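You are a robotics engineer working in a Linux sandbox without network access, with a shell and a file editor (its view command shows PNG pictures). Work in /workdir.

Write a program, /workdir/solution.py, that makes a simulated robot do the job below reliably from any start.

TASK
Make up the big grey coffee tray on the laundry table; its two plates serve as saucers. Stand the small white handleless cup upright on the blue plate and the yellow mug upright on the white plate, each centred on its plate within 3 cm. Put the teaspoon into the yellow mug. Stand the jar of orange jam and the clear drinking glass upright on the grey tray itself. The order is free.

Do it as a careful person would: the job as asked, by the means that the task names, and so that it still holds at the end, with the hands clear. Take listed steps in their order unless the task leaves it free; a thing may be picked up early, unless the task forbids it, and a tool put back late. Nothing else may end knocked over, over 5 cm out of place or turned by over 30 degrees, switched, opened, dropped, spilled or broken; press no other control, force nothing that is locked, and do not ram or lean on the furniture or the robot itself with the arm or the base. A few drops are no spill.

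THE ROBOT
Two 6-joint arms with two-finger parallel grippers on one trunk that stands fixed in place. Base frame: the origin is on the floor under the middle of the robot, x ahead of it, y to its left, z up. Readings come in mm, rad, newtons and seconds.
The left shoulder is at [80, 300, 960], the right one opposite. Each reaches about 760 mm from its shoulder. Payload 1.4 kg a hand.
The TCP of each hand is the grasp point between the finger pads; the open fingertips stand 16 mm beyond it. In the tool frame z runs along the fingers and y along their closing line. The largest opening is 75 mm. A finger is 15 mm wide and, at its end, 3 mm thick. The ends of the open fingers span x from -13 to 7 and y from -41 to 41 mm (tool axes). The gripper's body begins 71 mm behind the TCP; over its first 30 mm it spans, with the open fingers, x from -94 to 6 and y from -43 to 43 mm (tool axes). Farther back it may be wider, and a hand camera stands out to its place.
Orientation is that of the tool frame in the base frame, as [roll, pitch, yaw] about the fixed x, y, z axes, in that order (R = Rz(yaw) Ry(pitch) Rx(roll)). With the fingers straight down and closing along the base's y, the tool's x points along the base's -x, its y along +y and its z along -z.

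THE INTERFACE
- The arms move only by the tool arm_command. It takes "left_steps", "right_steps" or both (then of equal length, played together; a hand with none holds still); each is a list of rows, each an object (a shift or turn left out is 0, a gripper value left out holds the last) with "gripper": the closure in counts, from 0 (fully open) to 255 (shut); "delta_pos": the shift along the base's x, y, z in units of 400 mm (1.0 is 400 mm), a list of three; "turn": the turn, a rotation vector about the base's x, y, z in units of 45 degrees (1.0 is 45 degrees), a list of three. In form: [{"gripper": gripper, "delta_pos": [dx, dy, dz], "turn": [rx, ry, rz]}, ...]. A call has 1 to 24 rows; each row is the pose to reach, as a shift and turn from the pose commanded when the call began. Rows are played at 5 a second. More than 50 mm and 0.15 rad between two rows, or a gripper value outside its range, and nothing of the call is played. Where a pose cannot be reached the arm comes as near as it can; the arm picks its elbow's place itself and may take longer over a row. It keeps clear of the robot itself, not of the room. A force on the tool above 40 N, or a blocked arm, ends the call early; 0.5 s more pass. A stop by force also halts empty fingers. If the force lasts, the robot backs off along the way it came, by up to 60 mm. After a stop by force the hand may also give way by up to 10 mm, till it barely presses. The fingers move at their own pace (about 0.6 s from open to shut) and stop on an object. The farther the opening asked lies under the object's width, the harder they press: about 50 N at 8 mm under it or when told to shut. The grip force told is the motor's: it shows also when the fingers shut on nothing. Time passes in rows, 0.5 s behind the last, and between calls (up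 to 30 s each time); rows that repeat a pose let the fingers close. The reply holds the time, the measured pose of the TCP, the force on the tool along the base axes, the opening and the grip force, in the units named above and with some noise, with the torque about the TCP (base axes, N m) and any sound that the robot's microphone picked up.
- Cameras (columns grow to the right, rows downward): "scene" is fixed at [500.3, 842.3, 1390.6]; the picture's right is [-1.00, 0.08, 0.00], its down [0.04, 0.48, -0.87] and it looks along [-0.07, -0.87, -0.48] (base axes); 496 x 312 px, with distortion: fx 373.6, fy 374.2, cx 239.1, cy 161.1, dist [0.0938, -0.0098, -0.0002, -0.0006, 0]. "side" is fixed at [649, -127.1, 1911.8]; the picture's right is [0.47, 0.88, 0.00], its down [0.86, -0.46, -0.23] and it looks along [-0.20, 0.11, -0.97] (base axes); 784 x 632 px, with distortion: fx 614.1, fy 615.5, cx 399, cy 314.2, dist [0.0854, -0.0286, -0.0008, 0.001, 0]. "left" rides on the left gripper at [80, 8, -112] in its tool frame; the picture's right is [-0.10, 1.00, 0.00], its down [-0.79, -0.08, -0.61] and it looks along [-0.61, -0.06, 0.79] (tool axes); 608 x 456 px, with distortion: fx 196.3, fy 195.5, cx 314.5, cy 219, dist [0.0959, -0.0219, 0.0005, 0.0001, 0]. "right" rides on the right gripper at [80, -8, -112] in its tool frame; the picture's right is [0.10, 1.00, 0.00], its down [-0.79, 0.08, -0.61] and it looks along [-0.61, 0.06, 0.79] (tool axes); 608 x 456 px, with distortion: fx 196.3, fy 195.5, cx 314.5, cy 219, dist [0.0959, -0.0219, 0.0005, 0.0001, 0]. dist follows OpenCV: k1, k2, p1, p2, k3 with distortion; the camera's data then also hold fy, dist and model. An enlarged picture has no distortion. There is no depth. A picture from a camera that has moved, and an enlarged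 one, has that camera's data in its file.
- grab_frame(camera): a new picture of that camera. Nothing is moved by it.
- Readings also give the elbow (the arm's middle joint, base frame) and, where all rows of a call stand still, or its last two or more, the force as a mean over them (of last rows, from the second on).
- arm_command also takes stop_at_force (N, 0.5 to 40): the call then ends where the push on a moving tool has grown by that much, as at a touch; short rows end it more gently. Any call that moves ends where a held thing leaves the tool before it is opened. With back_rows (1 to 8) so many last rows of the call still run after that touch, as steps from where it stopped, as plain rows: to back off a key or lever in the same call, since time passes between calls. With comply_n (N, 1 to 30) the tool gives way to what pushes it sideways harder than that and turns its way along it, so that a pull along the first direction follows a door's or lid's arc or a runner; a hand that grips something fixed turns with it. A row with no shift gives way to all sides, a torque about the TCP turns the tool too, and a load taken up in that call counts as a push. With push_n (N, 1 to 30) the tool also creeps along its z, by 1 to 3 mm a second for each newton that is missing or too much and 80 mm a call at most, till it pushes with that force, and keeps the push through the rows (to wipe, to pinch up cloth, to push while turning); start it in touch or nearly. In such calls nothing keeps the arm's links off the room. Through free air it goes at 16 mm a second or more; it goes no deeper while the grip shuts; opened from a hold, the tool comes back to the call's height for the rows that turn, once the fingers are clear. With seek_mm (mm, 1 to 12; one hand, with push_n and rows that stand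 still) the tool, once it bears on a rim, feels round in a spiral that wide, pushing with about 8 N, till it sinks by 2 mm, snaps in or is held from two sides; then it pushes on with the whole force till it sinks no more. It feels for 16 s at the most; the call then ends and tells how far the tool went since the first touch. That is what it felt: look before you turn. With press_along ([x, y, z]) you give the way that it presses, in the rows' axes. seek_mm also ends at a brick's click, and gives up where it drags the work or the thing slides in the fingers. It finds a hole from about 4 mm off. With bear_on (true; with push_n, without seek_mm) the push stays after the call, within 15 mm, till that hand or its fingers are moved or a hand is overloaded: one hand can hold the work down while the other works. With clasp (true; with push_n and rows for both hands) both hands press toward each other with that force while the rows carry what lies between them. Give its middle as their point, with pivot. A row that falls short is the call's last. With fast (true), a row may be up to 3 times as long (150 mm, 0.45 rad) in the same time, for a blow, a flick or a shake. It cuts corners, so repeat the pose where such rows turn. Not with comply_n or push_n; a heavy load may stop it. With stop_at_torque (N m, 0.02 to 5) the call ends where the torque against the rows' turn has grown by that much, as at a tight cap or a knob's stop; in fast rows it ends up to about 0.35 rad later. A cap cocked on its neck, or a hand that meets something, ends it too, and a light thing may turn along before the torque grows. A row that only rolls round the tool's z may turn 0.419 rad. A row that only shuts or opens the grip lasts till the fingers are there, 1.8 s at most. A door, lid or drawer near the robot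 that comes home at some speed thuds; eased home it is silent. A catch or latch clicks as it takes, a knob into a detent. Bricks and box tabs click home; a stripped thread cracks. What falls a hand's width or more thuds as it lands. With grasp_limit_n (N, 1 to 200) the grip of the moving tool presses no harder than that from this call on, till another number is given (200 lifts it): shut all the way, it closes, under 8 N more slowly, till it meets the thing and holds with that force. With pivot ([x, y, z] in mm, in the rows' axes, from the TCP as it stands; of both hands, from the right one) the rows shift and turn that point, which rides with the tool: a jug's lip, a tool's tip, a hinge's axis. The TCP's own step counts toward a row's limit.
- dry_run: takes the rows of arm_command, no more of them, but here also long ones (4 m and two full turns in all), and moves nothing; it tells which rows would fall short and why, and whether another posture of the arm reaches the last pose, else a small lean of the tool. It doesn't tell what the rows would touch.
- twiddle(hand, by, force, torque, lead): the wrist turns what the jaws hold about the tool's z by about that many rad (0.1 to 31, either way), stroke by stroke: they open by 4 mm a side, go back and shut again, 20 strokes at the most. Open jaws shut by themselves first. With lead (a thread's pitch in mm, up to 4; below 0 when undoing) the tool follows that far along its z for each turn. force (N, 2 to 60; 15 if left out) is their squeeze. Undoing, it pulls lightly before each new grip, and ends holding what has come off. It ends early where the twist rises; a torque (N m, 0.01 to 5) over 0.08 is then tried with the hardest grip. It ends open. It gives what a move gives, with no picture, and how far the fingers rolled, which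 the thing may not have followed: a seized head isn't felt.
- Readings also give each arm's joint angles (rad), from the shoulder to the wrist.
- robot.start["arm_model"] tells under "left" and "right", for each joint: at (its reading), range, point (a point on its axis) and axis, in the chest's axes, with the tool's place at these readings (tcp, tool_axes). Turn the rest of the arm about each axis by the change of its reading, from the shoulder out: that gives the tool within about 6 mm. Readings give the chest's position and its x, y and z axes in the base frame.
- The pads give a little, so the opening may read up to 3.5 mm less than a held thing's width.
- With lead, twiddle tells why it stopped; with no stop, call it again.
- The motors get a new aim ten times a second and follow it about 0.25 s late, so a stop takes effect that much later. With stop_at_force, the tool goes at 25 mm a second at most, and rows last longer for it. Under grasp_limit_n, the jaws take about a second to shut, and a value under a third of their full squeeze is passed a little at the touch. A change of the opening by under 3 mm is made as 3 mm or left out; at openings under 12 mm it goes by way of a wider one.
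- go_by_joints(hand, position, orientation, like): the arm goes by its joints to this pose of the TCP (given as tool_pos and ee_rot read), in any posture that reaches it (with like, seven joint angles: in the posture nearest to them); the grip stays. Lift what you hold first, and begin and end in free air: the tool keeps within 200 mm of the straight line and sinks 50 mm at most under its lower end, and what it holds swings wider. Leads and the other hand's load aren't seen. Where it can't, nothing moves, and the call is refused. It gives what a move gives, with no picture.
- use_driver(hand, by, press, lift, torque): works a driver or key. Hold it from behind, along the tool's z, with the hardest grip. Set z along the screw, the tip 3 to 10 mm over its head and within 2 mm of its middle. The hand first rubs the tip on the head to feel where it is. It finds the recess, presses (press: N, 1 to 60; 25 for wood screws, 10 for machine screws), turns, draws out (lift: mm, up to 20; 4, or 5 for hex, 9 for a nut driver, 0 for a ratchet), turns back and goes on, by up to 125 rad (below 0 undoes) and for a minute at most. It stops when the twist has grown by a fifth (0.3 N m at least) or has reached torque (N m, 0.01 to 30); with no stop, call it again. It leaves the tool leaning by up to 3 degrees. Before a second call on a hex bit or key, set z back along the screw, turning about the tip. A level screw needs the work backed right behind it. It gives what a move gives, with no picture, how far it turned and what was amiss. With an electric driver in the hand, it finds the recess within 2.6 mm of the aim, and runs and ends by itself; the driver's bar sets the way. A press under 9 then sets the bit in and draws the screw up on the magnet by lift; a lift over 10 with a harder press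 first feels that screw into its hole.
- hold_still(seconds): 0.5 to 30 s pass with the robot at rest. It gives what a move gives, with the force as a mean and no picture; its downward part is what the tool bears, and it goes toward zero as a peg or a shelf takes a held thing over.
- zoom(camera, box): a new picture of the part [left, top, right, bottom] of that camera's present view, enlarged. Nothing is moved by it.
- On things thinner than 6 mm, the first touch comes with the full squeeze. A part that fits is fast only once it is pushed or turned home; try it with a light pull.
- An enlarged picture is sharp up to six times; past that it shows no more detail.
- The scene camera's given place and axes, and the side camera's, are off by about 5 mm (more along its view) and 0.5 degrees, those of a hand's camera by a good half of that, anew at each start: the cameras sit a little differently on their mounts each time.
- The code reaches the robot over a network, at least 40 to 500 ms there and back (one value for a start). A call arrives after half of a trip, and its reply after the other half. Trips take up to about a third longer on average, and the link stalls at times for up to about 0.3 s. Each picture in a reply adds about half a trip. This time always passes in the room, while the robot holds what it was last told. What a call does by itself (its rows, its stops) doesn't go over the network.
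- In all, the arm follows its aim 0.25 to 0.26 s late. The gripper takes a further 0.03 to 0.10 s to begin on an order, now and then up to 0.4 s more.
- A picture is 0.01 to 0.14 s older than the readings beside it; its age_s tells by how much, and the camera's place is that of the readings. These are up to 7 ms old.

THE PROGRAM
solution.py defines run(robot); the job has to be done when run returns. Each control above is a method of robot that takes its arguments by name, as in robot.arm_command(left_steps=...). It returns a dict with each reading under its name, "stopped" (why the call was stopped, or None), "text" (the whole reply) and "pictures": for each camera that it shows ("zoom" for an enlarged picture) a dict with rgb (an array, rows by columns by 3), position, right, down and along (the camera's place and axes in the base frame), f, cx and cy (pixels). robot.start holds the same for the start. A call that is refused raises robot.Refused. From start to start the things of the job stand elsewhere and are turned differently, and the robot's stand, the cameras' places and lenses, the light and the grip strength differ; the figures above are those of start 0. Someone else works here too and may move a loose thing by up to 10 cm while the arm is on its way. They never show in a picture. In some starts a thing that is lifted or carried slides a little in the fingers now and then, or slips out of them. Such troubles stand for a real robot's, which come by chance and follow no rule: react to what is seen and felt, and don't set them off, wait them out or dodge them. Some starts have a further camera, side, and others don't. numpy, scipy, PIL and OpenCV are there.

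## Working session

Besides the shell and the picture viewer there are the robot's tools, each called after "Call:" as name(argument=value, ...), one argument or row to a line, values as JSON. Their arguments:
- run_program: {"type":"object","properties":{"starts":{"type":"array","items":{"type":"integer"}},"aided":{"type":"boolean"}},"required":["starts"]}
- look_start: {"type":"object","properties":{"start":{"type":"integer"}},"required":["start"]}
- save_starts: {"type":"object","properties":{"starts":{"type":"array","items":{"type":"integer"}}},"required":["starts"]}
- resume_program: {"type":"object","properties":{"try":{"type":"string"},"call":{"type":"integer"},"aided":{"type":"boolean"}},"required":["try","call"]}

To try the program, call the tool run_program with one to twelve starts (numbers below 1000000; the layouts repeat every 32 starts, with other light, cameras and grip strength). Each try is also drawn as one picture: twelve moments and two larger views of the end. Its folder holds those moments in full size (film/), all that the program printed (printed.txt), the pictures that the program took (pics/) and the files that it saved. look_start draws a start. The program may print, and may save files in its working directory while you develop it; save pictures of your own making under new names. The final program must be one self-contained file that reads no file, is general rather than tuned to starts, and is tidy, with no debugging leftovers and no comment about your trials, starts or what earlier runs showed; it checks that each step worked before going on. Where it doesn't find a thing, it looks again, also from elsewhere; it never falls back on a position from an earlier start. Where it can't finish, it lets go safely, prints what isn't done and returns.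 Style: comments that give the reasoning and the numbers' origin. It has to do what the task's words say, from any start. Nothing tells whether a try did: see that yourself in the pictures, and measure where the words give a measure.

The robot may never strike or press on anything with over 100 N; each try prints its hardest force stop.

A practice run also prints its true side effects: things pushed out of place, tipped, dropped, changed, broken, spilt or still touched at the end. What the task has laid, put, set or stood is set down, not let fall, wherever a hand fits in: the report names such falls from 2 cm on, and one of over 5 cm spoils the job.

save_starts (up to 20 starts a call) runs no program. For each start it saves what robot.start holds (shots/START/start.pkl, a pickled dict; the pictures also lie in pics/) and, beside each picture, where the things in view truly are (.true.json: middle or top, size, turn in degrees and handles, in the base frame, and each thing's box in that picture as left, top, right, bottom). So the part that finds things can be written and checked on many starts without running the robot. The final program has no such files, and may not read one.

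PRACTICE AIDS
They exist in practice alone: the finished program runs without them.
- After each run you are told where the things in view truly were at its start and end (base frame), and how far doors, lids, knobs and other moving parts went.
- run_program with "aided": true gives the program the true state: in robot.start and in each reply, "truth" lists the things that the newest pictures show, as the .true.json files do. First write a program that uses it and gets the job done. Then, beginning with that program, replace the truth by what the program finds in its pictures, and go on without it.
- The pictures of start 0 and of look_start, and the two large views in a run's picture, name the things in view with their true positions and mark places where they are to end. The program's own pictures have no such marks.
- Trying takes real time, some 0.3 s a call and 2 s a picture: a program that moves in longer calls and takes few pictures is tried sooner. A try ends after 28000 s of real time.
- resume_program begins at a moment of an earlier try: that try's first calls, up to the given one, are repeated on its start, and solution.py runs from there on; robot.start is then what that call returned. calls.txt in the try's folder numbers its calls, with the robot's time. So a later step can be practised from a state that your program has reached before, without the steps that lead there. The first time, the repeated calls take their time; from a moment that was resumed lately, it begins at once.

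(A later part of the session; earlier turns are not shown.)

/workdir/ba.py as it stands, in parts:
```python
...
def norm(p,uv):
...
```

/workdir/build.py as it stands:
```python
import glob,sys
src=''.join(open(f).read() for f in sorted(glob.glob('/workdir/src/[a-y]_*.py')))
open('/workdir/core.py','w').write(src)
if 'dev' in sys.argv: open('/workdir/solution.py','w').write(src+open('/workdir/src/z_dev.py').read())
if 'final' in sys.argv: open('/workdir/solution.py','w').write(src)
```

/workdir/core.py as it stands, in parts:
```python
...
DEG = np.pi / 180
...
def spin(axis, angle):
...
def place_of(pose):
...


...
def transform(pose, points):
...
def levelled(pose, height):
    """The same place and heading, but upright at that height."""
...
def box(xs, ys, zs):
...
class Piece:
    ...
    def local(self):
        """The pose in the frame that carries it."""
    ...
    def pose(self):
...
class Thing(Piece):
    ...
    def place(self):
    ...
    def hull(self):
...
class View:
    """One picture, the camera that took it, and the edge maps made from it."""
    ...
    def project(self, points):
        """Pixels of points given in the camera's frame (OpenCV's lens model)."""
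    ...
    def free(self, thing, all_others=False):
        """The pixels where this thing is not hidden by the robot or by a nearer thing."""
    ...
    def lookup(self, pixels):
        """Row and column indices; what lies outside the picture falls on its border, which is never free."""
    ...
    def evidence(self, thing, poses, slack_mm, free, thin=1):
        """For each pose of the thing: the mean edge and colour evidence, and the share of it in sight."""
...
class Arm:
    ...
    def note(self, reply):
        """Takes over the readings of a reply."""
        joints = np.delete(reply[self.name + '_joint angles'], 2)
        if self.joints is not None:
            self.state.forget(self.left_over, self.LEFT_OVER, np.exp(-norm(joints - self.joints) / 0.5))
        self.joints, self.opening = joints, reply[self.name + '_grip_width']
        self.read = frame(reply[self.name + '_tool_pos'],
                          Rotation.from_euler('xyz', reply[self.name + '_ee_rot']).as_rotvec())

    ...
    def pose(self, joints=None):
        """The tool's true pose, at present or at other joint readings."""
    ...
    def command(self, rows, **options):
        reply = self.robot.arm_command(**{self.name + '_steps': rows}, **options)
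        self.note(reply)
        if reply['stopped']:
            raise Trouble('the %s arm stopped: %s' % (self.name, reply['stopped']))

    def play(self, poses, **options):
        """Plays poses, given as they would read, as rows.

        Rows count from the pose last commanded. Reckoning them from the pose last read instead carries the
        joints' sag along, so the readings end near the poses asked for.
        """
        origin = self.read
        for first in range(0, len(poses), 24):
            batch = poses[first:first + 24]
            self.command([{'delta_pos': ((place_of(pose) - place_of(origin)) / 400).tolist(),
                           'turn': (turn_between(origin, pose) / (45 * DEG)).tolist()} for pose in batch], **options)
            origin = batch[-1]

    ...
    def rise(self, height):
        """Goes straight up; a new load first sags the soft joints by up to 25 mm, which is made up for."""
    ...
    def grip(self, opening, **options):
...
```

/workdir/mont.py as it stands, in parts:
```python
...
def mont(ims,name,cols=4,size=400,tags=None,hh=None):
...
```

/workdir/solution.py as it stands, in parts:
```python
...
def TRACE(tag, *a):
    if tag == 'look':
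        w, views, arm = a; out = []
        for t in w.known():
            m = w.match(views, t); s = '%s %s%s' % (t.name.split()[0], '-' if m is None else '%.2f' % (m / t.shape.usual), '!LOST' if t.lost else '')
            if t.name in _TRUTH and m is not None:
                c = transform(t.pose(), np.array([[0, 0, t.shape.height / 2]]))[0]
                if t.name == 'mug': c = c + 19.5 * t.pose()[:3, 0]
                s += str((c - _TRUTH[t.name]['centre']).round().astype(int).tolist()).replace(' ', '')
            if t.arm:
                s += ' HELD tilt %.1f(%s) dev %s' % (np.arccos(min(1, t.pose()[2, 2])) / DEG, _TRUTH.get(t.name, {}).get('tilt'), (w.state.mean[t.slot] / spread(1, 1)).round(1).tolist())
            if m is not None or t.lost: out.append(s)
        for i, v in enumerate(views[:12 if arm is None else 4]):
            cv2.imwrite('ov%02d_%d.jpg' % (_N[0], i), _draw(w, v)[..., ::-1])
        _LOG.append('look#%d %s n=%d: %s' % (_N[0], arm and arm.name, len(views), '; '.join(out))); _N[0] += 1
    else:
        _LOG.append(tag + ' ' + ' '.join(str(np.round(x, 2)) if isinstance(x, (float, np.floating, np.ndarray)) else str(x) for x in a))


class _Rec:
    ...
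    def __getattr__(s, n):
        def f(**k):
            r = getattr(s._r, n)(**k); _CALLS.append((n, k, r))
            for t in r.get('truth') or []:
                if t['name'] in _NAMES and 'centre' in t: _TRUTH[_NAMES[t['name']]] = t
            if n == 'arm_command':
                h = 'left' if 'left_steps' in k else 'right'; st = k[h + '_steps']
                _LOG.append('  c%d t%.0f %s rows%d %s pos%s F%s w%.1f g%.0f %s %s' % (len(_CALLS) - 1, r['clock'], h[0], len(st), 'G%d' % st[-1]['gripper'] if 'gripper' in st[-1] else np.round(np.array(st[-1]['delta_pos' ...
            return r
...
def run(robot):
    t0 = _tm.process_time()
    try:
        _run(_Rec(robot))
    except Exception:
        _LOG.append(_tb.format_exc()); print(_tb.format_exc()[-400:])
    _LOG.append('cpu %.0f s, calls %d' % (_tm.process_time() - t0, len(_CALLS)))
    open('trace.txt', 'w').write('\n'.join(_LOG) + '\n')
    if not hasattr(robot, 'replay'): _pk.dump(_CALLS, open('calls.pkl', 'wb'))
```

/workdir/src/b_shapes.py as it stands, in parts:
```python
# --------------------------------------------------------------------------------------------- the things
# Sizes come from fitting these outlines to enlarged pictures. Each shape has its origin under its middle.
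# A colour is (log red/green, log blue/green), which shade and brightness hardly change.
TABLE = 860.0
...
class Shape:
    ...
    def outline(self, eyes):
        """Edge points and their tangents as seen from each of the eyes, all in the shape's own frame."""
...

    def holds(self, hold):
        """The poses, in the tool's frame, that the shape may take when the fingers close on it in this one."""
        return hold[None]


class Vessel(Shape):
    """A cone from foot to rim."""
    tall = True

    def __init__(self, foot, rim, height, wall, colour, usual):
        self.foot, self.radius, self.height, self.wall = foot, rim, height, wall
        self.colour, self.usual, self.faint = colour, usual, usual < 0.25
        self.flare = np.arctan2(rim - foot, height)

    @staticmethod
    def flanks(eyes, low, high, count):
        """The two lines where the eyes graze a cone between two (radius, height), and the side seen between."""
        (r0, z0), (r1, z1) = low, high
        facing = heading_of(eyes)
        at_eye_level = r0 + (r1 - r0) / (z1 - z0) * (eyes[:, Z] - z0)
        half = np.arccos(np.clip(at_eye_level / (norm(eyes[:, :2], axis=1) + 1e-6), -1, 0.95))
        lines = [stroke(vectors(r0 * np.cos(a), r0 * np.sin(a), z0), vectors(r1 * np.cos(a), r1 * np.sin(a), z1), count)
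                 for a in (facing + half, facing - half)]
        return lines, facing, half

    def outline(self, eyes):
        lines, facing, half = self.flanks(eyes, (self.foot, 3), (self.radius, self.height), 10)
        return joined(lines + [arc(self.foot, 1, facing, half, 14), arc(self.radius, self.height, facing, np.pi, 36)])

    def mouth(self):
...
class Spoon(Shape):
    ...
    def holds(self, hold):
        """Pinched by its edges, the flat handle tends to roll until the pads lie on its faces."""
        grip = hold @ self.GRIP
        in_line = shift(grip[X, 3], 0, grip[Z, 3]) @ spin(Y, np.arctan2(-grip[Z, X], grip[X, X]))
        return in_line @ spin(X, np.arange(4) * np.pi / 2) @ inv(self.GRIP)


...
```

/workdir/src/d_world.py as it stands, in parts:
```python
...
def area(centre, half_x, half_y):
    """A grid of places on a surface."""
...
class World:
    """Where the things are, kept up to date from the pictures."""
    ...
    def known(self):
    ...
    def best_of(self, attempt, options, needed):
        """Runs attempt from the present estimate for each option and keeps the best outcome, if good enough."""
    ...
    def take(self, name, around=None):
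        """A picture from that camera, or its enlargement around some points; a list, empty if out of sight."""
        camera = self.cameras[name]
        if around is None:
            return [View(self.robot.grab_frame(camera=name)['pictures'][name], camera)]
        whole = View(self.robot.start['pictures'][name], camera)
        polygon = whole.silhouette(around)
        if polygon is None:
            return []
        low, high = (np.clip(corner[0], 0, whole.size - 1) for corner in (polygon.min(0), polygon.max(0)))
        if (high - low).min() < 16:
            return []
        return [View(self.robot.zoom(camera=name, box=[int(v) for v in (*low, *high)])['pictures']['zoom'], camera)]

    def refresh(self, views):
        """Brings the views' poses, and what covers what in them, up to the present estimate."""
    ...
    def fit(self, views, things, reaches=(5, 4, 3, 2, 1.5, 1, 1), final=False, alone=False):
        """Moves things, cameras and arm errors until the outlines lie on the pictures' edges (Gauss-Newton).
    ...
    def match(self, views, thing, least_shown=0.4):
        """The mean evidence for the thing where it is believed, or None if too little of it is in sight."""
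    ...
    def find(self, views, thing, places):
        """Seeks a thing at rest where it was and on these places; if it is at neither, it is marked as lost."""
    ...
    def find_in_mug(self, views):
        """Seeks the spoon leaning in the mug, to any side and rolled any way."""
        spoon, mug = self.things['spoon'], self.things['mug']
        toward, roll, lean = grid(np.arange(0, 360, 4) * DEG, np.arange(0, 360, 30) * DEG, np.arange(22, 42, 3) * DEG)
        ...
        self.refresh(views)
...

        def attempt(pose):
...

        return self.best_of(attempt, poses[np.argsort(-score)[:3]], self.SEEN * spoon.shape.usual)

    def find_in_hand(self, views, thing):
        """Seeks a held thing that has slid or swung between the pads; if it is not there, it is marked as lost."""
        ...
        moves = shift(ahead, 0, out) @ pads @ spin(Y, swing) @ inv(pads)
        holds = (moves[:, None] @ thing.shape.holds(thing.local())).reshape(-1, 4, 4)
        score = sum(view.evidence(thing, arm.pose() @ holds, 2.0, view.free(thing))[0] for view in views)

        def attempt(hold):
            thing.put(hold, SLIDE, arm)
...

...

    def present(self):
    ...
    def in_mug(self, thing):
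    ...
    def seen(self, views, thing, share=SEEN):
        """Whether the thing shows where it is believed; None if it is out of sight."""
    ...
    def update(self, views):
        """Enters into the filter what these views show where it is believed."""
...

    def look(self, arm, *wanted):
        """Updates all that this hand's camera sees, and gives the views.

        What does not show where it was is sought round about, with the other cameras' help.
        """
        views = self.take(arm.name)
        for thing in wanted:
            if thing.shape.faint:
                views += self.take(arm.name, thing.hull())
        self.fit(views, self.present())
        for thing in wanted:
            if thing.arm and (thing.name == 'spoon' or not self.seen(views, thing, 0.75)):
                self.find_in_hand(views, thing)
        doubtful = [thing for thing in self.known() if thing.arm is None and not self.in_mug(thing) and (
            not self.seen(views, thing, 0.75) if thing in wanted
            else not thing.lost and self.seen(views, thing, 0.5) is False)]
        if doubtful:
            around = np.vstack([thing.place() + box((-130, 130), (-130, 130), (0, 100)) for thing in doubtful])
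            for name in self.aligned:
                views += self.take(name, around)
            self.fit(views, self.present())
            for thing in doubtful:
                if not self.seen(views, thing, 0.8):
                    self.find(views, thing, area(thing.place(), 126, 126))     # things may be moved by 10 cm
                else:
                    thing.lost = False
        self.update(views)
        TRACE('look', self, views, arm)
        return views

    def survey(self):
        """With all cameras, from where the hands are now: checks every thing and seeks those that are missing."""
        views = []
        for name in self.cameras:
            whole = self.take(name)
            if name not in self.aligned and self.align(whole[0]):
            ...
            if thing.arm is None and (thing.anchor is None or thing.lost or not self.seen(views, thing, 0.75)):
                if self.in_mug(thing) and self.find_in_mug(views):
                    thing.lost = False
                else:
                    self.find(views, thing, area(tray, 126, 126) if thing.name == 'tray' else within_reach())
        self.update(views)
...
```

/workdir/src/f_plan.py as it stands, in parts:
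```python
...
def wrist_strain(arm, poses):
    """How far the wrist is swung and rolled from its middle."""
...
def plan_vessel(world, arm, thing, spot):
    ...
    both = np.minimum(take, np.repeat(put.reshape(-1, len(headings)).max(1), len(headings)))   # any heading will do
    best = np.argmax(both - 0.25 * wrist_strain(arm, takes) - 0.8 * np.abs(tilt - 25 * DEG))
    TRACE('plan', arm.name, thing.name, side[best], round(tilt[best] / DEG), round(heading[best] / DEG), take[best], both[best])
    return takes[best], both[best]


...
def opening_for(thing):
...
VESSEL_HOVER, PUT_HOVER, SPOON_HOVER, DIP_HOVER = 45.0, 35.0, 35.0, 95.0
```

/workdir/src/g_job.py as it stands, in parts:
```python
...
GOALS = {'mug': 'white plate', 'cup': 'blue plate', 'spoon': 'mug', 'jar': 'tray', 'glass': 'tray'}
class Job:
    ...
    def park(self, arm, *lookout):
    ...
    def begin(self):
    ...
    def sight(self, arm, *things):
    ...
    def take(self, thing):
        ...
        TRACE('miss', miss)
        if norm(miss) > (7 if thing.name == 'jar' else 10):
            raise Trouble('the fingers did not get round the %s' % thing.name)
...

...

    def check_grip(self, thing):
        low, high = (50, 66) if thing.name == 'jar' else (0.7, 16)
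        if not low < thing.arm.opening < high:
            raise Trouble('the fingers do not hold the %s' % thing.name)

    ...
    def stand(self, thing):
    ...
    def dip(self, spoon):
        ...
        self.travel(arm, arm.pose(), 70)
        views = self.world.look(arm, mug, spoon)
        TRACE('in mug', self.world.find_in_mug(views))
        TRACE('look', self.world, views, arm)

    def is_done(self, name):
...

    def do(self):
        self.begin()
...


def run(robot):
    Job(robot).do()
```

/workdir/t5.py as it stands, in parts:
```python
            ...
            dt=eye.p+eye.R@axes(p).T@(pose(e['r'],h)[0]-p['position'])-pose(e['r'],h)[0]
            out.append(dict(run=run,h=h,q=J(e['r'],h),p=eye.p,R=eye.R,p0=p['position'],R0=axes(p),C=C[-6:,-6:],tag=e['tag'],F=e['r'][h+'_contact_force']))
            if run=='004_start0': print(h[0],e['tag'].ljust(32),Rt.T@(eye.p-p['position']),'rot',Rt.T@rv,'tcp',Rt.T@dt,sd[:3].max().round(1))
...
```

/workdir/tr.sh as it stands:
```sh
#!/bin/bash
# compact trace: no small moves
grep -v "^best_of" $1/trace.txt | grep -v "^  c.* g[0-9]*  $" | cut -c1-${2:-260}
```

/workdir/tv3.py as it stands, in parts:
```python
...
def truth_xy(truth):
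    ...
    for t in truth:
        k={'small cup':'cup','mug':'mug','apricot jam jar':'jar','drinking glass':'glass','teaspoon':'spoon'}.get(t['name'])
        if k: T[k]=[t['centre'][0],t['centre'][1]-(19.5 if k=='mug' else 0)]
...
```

View /workdir/v/a.png

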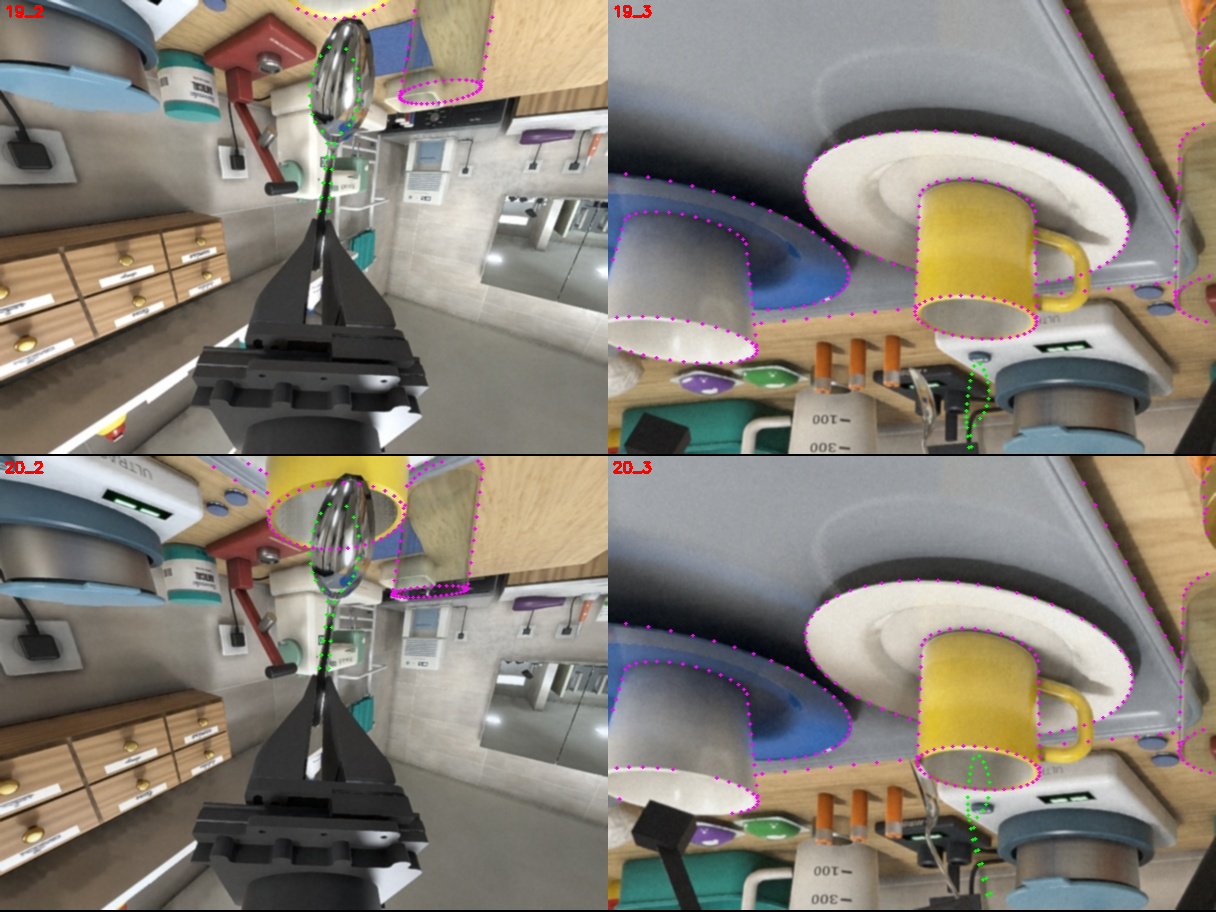

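```bash
cd /workdir && cat > src/z_dev.py <<'E'


# ======================= development only =======================
import pickle as _pk, traceback as _tb, time as _tm
_LOG, _TRUTH, _N, _SNAPS, _PICS, _C = [], {}, [0], [], [], [0]
_NAMES = {'small cup': 'cup', 'mug': 'mug', 'apricot jam jar': 'jar', 'drinking glass': 'glass', 'teaspoon': 'spoon'}
_SAVE = True


def _draw(w, v):
    im = v.image.clip(0, 255).astype(np.uint8).copy()
    for t in w.known():
        P = t.shape.outline(place_of(inv(t.pose()) @ v.eye)[None])[0][0]
        Q = transform(inv(v.eye) @ t.pose(), P); u = v.project(Q)[Q[:, 2] > 30]; f = v.free(t)[v.lookup(u)]
        for a in u[f > 0]:
            cv2.circle(im, (int(a[0] * 16), int(a[1] * 16)), 20, (255, 0, 0) if t.lost else (0, 255, 0) if t.arm else (255, 0, 255), -1, cv2.LINE_AA, 4)
    return im


def _state_line(w, views, only=None):
    out = []
    for t in w.known():
        if only and t.name not in only: continue
        m = w.match(views, t, 0.25); s = '%s %s%s' % (t.name.split()[0], '-' if m is None else '%.2f' % (m / t.shape.usual), '!LOST' if t.lost else '')
        if t.name in _TRUTH and m is not None:
            c = transform(t.pose(), np.array([[0, 0, t.shape.height / 2]]))[0]
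            if t.name == 'mug': c = c + 19.5 * t.pose()[:3, 0]
            s += str((c - _TRUTH[t.name]['centre']).round().astype(int).tolist()).replace(' ', '')
        if t.arm:
            L = t.local()
            s += ' HELD tilt %.1f(%s)' % (np.arccos(min(1, t.pose()[2, 2])) / DEG, _TRUTH.get(t.name, {}).get('tilt'))
            s += ' x%s z%s' % (L[:3, 0].round(2).tolist(), L[:3, 2].round(2).tolist()) if t.name == 'spoon' else ''
            s += ' at %s' % L[:3, 3].round().tolist()
        if m is not None or t.lost: out.append(s)
    return '; '.join(out)


def TRACE(tag, *a):
    if tag == 'look':
        w, views, arm = a
        if _SAVE:
            for i, v in enumerate(views[:14 if arm is None else 6]):
                cv2.imwrite('ov%02d_%d.jpg' % (_N[0], i), _draw(w, v)[..., ::-1], [cv2.IMWRITE_JPEG_QUALITY, 80])
        _LOG.append('look#%d %s n=%d: %s' % (_N[0], arm and arm.name, len(views), _state_line(w, views))); _N[0] += 1
    else:
        _LOG.append(tag + ' ' + ' '.join(str(np.round(x, 2)) if isinstance(x, (float, np.floating, np.ndarray)) else str(x) for x in a))


def _snap(w, kind, args):
    st = w.state
    _SNAPS.append(dict(n=_N[0], kind=kind, args=args, pic=len(_PICS), state=(st.mean.copy(), st.prior.copy(), st.cov.astype(np.float64)),
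                       things={n: (t.anchor, t.arm and t.arm.name, t.lost) for n, t in w.things.items()},
                       arms={n: (a.joints, a.opening, a.read) for n, a in w.arms.items()}, aligned=list(w.aligned), truth=dict(_TRUTH)))


def _hook(name):
    old = getattr(World, name)

    def new(w, *a, **k):
        _snap(w, name, ([x.name for x in a], k))
        r = old(w, *a, **k)
        _SNAPS[-1]['truth'], _SNAPS[-1]['end'] = dict(_TRUTH), len(_PICS)
        return r
    setattr(World, name, new)


class _Rec:
    def __init__(s, r):
        s._r, s.start, s.Refused = r, r.start, r.Refused

    def __getattr__(s, n):
        def f(**k):
            r = getattr(s._r, n)(**k); _C[0] += 1
            for p in (r.get('pictures') or {}).values():
                _PICS.append((n, k, {a: b for a, b in p.items() if a != 'rgb'}))
            for t in r.get('truth') or []:
                if t['name'] in _NAMES and 'centre' in t: _TRUTH[_NAMES[t['name']]] = t
            if n == 'arm_command':
                h = 'left' if 'left_steps' in k else 'right'; st = k[h + '_steps']
                _LOG.append('  c%d t%.0f %s rows%d %s pos%s F%s w%.1f g%.0f %s %s' % (_C[0], r['clock'], h[0], len(st), 'G%d' % st[-1]['gripper'] if 'gripper' in st[-1] else np.round(np.array(st[-1]['delta_pos']) * 400, 1).tolist(), r[h + '_tool_pos'], r[h + '_contact_force'], r[h + '_grip_width'], r[h + '_grasp_force'], r['stopped'] or '', ' | '.join(l for l in r['text'].split('\n') if 'reach' in l or 'sound' in l or 'heard' in l)))
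            return r
        return f


_run = run


def run(robot):
    t0 = _tm.process_time()
    _hook('look'); _hook('survey')
    try:
        _run(_Rec(robot))
    except Exception:
        _LOG.append(_tb.format_exc()); print(_tb.format_exc()[-400:])
    _LOG.append('cpu %.0f s, calls %d' % (_tm.process_time() - t0, _C[0]))
    open('trace.txt', 'w').write('\n'.join(_LOG) + '\n')
    start = dict(robot.start); start['pictures'] = {n: {a: b for a, b in p.items() if a != 'rgb'} for n, p in start['pictures'].items()}
    _pk.dump((start, _SNAPS, _PICS), open('snaps.pkl', 'wb'))
E
cat > off.py <<'E'
"""offline: rebuild a World at a recorded look"""
import pickle,glob,cv2,numpy as np,types,sys,time
from mont import mont
S=types.ModuleType('S'); exec(''.join(open(f).read() for f in sorted(glob.glob('/workdir/src/[a-z]_*.py'))),S.__dict__); S._SAVE=False
globals().update({k:v for k,v in S.__dict__.items() if not k.startswith('__')})
class Fake:
    def __init__(s,start,pics): s.start,s.pics,s.used=start,pics,set()
    def grab_frame(s,camera):
        c=[p for n,k,p in s.pics if n=='grab_frame' and k['camera']==camera]
        return {'pictures':{camera:c[0]}}
    def zoom(s,camera,box):
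        c=[(np.abs(np.subtract(k['box'],box)).sum(),i) for i,(n,k,p) in enumerate(s.pics) if n=='zoom' and k['camera']==camera]
        if not c: raise KeyError(camera)
        return {'pictures':{'zoom':s.pics[min(c)[1]][2]}}
def snaps(d): return pickle.load(open(d+'/snaps.pkl','rb'))
def load(d,n):
    start,sn,pics=snaps(d); s=[x for x in sn if x['n']==n][0]
    fs=[f for f in sorted(glob.glob(d+'/pics/*.png')) if not f.split('/')[-1].startswith('000')]
    assert len(fs)==len(pics),(len(fs),len(pics))
    rd=lambda f:np.ascontiguousarray(cv2.imread(f)[...,::-1])
    for c,p in start['pictures'].items(): p['rgb']=rd(f'{d}/pics/000_{c}.png')
    mine=[(a,k,dict(p,rgb=rd(f))) for (a,k,p),f in list(zip(pics,fs))[s['pic']:s.get('end',len(pics))]]
    w=S.World(Fake(start,mine)); w.state.mean,w.state.prior,w.state.cov=[a.copy() for a in s['state']]
    for k,(a,arm,lost) in s['things'].items(): t=w.things[k]; t.anchor,t.arm,t.lost=a,arm and w.arms[arm],lost
    for k,v in s['arms'].items(): w.arms[k].joints,w.arms[k].opening,w.arms[k].read=v
    w.aligned=list(s['aligned']); S._TRUTH.clear(); S._TRUTH.update(s['truth'])
    views=[S.View(p,w.cameras[k['camera']]) for a,k,p in mine]
    for v,(a,k,p) in zip(views,mine): v.name=k['camera']+('' if a=='grab_frame' else 'Z')
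    w.refresh(views)
    return w,views,s
def redo(w,s):
    a,k=s['args']
    return w.look(w.arms[a[0]],*[w.things[x] for x in a[1:]],**k) if s['kind']=='look' else w.survey()
def show(w,views,cols=3,W=560,tags=None): mont([S._draw(w,v) for v in views],'v/a.png',cols,W,tags,W*3//4)
E
python3 - <<'E'
p='/workdir/src/b_shapes.py'; s=open(p).read()
s=s.replace('''    def holds(self, hold):
        """The poses''','''    def holds(self, hold, opening):
        """The poses''')
s=s.replace('''    def holds(self, hold):
        """Pinched by its edges, the flat handle tends to roll until the pads lie on its faces."""''','''    def holds(self, hold, opening):
        """Pinched by its edges (7 mm apart), the flat handle may roll until the pads lie on its faces (1.5 mm)."""''')
s=s.replace('''        return in_line @ spin(X, np.arange(4) * np.pi / 2) @ inv(self.GRIP)''','''        holds = in_line @ spin(X, np.arange(4) * np.pi / 2) @ inv(self.GRIP)
        return holds[np.abs(holds[:, Y, Z]) > 0.5] if opening < 3.5 else holds[[np.argmin(holds[:, Z, Z])]]''')
open(p,'w').write(s)

p='/workdir/src/d_world.py'; s=open(p).read()
s=s.replace("thing.shape.holds(thing.local())","thing.shape.holds(thing.local(), arm.opening)")
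s=s.replace('''        score = sum(view.evidence(thing, arm.pose() @ holds, 2.0, view.free(thing))[0] for view in views)
''','''        score = sum(view.evidence(thing, arm.pose() @ holds, 2.0, view.free(thing))[0] for view in views)
        score -= 0.1 * np.repeat((swing / 0.3)**2 + (ahead**2 + out**2) / 15**2, len(holds) // len(moves))
''')
s=s.replace('''        return self.best_of(attempt, poses[np.argsort(-score)[:3]], self.SEEN * spoon.shape.usual)''','''        spoon.lost = not self.best_of(attempt, poses[np.argsort(-score)[:3]], self.SEEN * spoon.shape.usual)''')
a=s.index('    def look(self'); b=s.index('    def survey(self')
s=s[:a]+'''    def look(self, arm, *wanted):
        """Updates all that this hand's camera sees, and gives the views.

        What does not show where it was is sought round about, with the other cameras' help.
        """
        views = self.take(arm.name)
        for thing in wanted:
            if thing.shape.faint:
                # One camera tells a held or leaning spoon's distance poorly, so there all of them look.
                for name in self.aligned if thing.name == 'spoon' and (thing.arm or self.in_mug(thing)) else [arm.name]:
                    views += self.take(name, thing.place() + box(*[(-90, 90)] * 3) if name != arm.name or self.in_mug(thing) else thing.hull())
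        self.fit(views, [thing for thing in self.present() if not (thing.name == 'spoon' and thing in wanted and (thing.arm or self.in_mug(thing)))])
        for thing in wanted:
            if self.in_mug(thing):
                self.find_in_mug(views)
            elif thing.arm and (thing.name == 'spoon' or not self.seen(views, thing, 0.75)):
                self.find_in_hand(views, thing)
        doubtful = [thing for thing in self.known() if thing.arm is None and not self.in_mug(thing) and (
            not self.seen(views, thing, 0.75) if thing in wanted
            else not thing.lost and self.seen(views, thing, 0.5) is False)]
        if doubtful:
            around = np.vstack([thing.place() + box((-130, 130), (-130, 130), (0, 100)) for thing in doubtful])
            for name in self.aligned:
                views += self.take(name, around)
            self.fit(views, self.present())
            for thing in doubtful:
                if not self.seen(views, thing, 0.8):
                    self.find(views, thing, area(thing.place(), 126, 126))     # things may be moved by 10 cm
                else:
                    thing.lost = False
        self.update(views)
        TRACE('look', self, views, arm)
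        return views

'''+s[b:]
s=s.replace('''                if self.in_mug(thing) and self.find_in_mug(views):
                    thing.lost = False
                else:
                    self.find''','''                if self.in_mug(thing):
                    self.find_in_mug(views)
                if thing.lost or not self.in_mug(thing):
                    self.find''')
open(p,'w').write(s)

p='/workdir/src/f_plan.py'; s=open(p).read()
s=s.replace('''    best = np.argmax(both - 0.25 * wrist_strain(arm, takes) - 0.8 * np.abs(tilt - 25 * DEG))
''','''    score = both * (1 - 0.15 * wrist_strain(arm, takes) - 0.6 * np.abs(tilt - 25 * DEG))
    best = np.argmax(np.where(both > 0, score, both))
''').replace("return takes[best], both[best]","return takes[best], min(score[best], both[best])")
open(p,'w').write(s)

p='/workdir/src/g_job.py'; s=open(p).read()
s=s.replace('''        if norm(miss) > (7 if thing.name == 'jar' else 10):''','''        if norm(miss) > 10:''')
s=s.replace('''        views = self.world.look(arm, mug, spoon)
        TRACE('in mug', self.world.find_in_mug(views))
        TRACE('look', self.world, views, arm)
''','''        self.sight(arm, mug, spoon)
''')
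a=s.index('    def do(self):'); b=s.index('def run(robot)')
s=s[:a]+'''    def let_go(self, arm):
        """Opens the fingers where they are and lifts them clear; what they held has to be found again."""
        for thing in self.things.values():
            if thing.arm is arm:
                thing.stand(levelled(thing.pose(), TABLE), 50)
                thing.lost = True
                arm.grip(opening_for(thing))
        arm.rise(VESSEL_HOVER)

    def overview(self):
        if self.busy:
            self.park(self.busy)
        self.world.survey()

    def recover(self):
        arm = self.busy
        if arm:
            for thing in self.things.values():
                if thing.arm is arm and self.holds(thing):
                    return
            self.let_go(arm)
        self.overview()

    def do(self):
        self.begin()
        tries, checked = dict.fromkeys(GOALS, 0), False
        while True:
            steps = [name for name in GOALS if not self.is_done(name) and tries[name] < 3 and not self.things[name].lost]
            steps = [name for name in GOALS if self.things[name].arm and tries[name] < 5] or steps
            if checked and not steps:
                break
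            try:
                if steps:
                    thing = self.things[steps[0]]
                    tries[thing.name] += 1
                    checked = False
                    if not thing.arm:
                        self.take(thing)
                    self.dip(thing) if thing.name == 'spoon' else self.stand(thing)
                else:
                    checked = True
                    self.overview()
            except Trouble as trouble:
                print(trouble)
                TRACE('TROUBLE', trouble)
                self.recover()
        print([name for name in GOALS if not self.is_done(name)])


'''+s[b:]
s=s.replace('''    def check_grip(self, thing):
        low, high = (50, 66) if thing.name == 'jar' else (0.7, 16)
        if not low < thing.arm.opening < high:
''','''    @staticmethod
    def holds(thing):
        low, high = (50, 66) if thing.name == 'jar' else (0.7, 16)
        return low < thing.arm.opening < high

    def check_grip(self, thing):
        if not self.holds(thing):
''')
open(p,'w').write(s)
E
cd /workdir && python3 build.py dev && python3 -c "import off"
```

```text
(no output)
```

Call:
run_program(
  starts=[1,2,3,4],
  aided=true,
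)

```text
start 1: the simulator could not run this start; take another

start 2: the simulator could not run this start; take another

start 3: the simulator could not run this start; take another

start 4: the simulator could not run this start; take another
```

```bash
cd /workdir && python3 -c "
import runpy; d=runpy.run_path('solution.py'); print('loads', 'run' in d)"; ls runs | tail -6; free -m | head -2
```

```text
loads True
011_start1
011_start2
012_start1
012_start2
012_start3
012_start4
               total        used        free      shared  buff/cache   available
Mem:            3984         341        3600          13         261        3643
```

Call:
run_program(
  starts=[1],
  aided=true,
)

```text
start 1: the program ran to its end; ended at 282 s after 195 calls; force stops 0; side effects: none; picture: runs/013_start1/film.png
truly, at the start (base frame, mm): small cup middle [598.0, -457.0, 899.0], turned 134.0 degrees; plate middle [630.0, -166.0, 875.0], turned 90.0 degrees; mug middle [584.0, 392.0, 901.0], turned 90.0 degrees; plate middle [630.0, 46.0, 875.0], turned 90.0 degrees; teaspoon middle [450.0, -60.0, 871.0], turned 90.0 degrees; apricot jam jar middle [410.0, 280.0, 911.0], turned -167.0 degrees; drip tray top [570.0, -60.0, 864.0], turned 90.0 degrees; drinking glass middle [616.0, 225.0, 913.0], turned 5.0 degrees; lid middle [410.0, 280.0, 959.0], turned -167.0 degrees; coin middle [700.0, -470.0, 861.0], turned 90.0 degrees; brass bangle middle [720.0, 495.0, 870.0], turned 90.0 degrees; thread drawer middle [623.0, 540.0, 668.0], slid to 0.0 (shut 0.0, open 368.0); denim patch middle [733.0, 352.0, 861.0], its own corners [[673.0, 438.0, 862.0], [662.0, 280.0, 862.0], [789.0, 268.0, 863.0], [800.0, 426.0, 861.0]],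 100% lying open; notions tray middle [720.0, 520.0, 880.0], turned -90.0 degrees; peg drawer middle [623.0, -600.0, 668.0], slid to 0.0 (shut 0.0, open 368.0); rolled sports sock pair middle [712.0, -347.0, 883.0]
truly, at the end (base frame, mm): small cup middle [633.0, -165.0, 908.0], turned -171.0 degrees; plate middle [630.0, -166.0, 875.0], turned 90.0 degrees; mug middle [639.0, 63.0, 910.0], turned 68.0 degrees; plate middle [630.0, 46.0, 875.0], turned 90.0 degrees; teaspoon middle [653.0, 48.0, 937.0], turned -179.0 degrees; apricot jam jar middle [462.0, -26.0, 915.0], turned 161.0 degrees; drip tray top [570.0, -60.0, 864.0], turned 90.0 degrees; drinking glass middle [462.0, 94.0, 917.0], turned -12.0 degrees; lid middle [462.0, -26.0, 963.0], turned 161.0 degrees
truly, parts that move: thread drawer slides from 0 (shut) to 368 (open) mm: 0 at the start, 0 to 0 on the way, 0 at the end; peg drawer slides from 0 (shut) to 368 (open) mm: 0 at the start, 0 to 0 on the way, 0 at the end; bobbin winder slider slides from 0 (shut) to 30 (open) mm: 0 at the start, 0 to 0 on the way, 0 at the end; button press lever turns from -55 (shut) to 0 (open) degrees: -55 at the start, -55 to -55 on the way, -55 at the end; ultrasonic start button slides from 0 (shut) to 4 (open) mm: -0 at the start, -0 to -0 on the way, -0 at the end; ultrasonic cleaner lid turns from 0 (shut) to 100 (open) degrees: -0 at the start, -0 to -0 on the way, -0 at the end
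[]
```

```bash
cd /workdir; ls runs/013_start1 | grep -v ^ov; ./tr.sh runs/013_start1 300 | grep -A14 "plan right spoon"; grep -A24 "^dip" runs/013_start1/trace.txt | grep "^  c" | cut -c1-130
```

```text
calls.txt
film
film.png
pics
printed.txt
snaps.pkl
solution.py
trace.txt
plan right spoon 180 -2 8 0.86
plan left spoon 180 30 0 -0.05
look#15 right n=2: blue 1.01; white 1.25; mug 0.79[-3,1,0]; cup 1.04[-4,-1,0]; spoon 0.97[-3,1,0]
look#16 right n=2: blue 0.93; white 1.26; cup 1.07[-4,-1,0]; spoon 0.95[-3,1,0]
touch -3.28
look#17 right n=2: blue 0.91; cup 1.04[-4,-1,0]; spoon 0.93[-3,1,0]
miss [ 0.19  0.34 -2.17]
width spoon 1.8
look#18 right n=5: blue 0.65; white 1.23; tray 0.68; mug 1.07[-4,2,0]; jar 1.12[-2,0,2]; cup 0.98[-5,-1,0]; glass 1.13[-3,0,-1]; spoon 0.48[-4,6,-1] HELD tilt 86.6(86) x[0.97, 0.2, -0.15] z[0.2, -0.98, -0.03] at [35.0, 11.0, 5.0]
dip 0.53 [-0.47  0.   -0.88] [ 0.88  0.37 -0.3 ]
look#19 right n=5: blue 0.60; tray 0.85; mug 1.07[-5,2,0]; cup 0.97[-5,-1,0]; glass 1.05[-2,-1,-1]; spoon 0.89[-3,0,-1] HELD tilt 97.6(97) x[0.98, 0.16, -0.14] z[0.16, -0.99, -0.03] at [29.0, 10.0, 1.0]
look#20 right n=5: blue 0.55; white 1.01; tray 0.91; mug 0.90[-5,2,0]; cup 1.13[-5,0,0]; glass 1.00[-2,-1,-1]; spoon 0.78[-3,0,0] HELD tilt 99.1(98) x[0.98, 0.17, -0.14] z[0.17, -0.99, -0.02] at [29.0, 10.0, 1.0]
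look#21 right n=5: blue 0.51; white 1.02; tray 0.88; mug 0.85[-5,1,0]; cup 0.89[-5,0,0]; glass 0.92[-2,-1,-1]; spoon 0.84[-5,-2,-2] HELD tilt 100.9(99) x[0.96, 0.2, -0.2] z[0.19, -0.98, -0.04] at [33.0, 11.0, -1.0]
tip [-21.14   1.42   9.7 ]
look#22 right n=5: blue 0.61; white 1.10; tray 0.86; mug 0.84[-5,1,0]; cup 1.15[-4,0,0]; glass 0.94[-2,-1,-1]; spoon 1.22[-4,-1,-2]
  c85 t155 r rows24 [160.8, 102.9, 112.1] pos[609.9, 13.3, 1022.6] F[-11.1, -6.3, -3.8] w1.5 g53  
  c86 t158 r rows10 [48.7, 31.8, 59.3] pos[658.4, 44.7, 1084.7] F[-9.0, -6.6, -2.7] w1.5 g53  
  c92 t164 r rows5 [-1.0, 2.4, -29.2] pos[660.2, 47.9, 1038.7] F[-2.9, -2.8, -2.1] w1.5 g53  
  c98 t170 r rows7 [-3.0, -0.4, -50.3] pos[656.1, 46.9, 986.8] F[8.1, 5.0, 0.1] w1.5 g53  
  c99 t171 r rows3 [1.4, 0.8, -8.7] pos[656.9, 47.6, 981.4] F[6.6, 3.5, 0.8] w1.5 g54  
  c100 t172 r rows3 [0.6, 0.2, -7.3] pos[656.2, 48.2, 978.8] F[-1.5, -1.5, -1.3] w1.5 g53  
  c101 t174 r rows3 [1.3, -0.4, -4.7] pos[657.3, 48.0, 983.4] F[-2.2, -1.6, 0.0] w1.5 g53  
  c102 t175 r rows3 [0.2, -0.2, -9.3] pos[657.7, 48.7, 975.5] F[-4.3, -3.1, -0.4] w1.5 g53  
  c108 t181 r rows1 G146 pos[658.1, 47.8, 975.6] F[0.5, -0.6, 1.1] w31.5 g0  
  c109 t184 r rows7 [-39.4, -17.1, 38.6] pos[622.7, 32.6, 1001.4] F[6.4, 3.4, -0.6] w31.5 g0  
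  c110 t185 r rows4 [-7.1, -4.2, 67.9] pos[613.3, 27.3, 1071.0] F[0.3, 1.0, 0.1] w31.5 g0  
  c116 t191 l rows1 G0 pos[269.7, 297.6, 1152.7] F[-0.5, 0.1, 0.5] w75.0 g0  
  c117 t195 r rows14 [-354.0, -286.6, 82.1] pos[263.3, -254.6, 1162.3] F[0.9, 0.7, 3.5] w31.5 g0  
```

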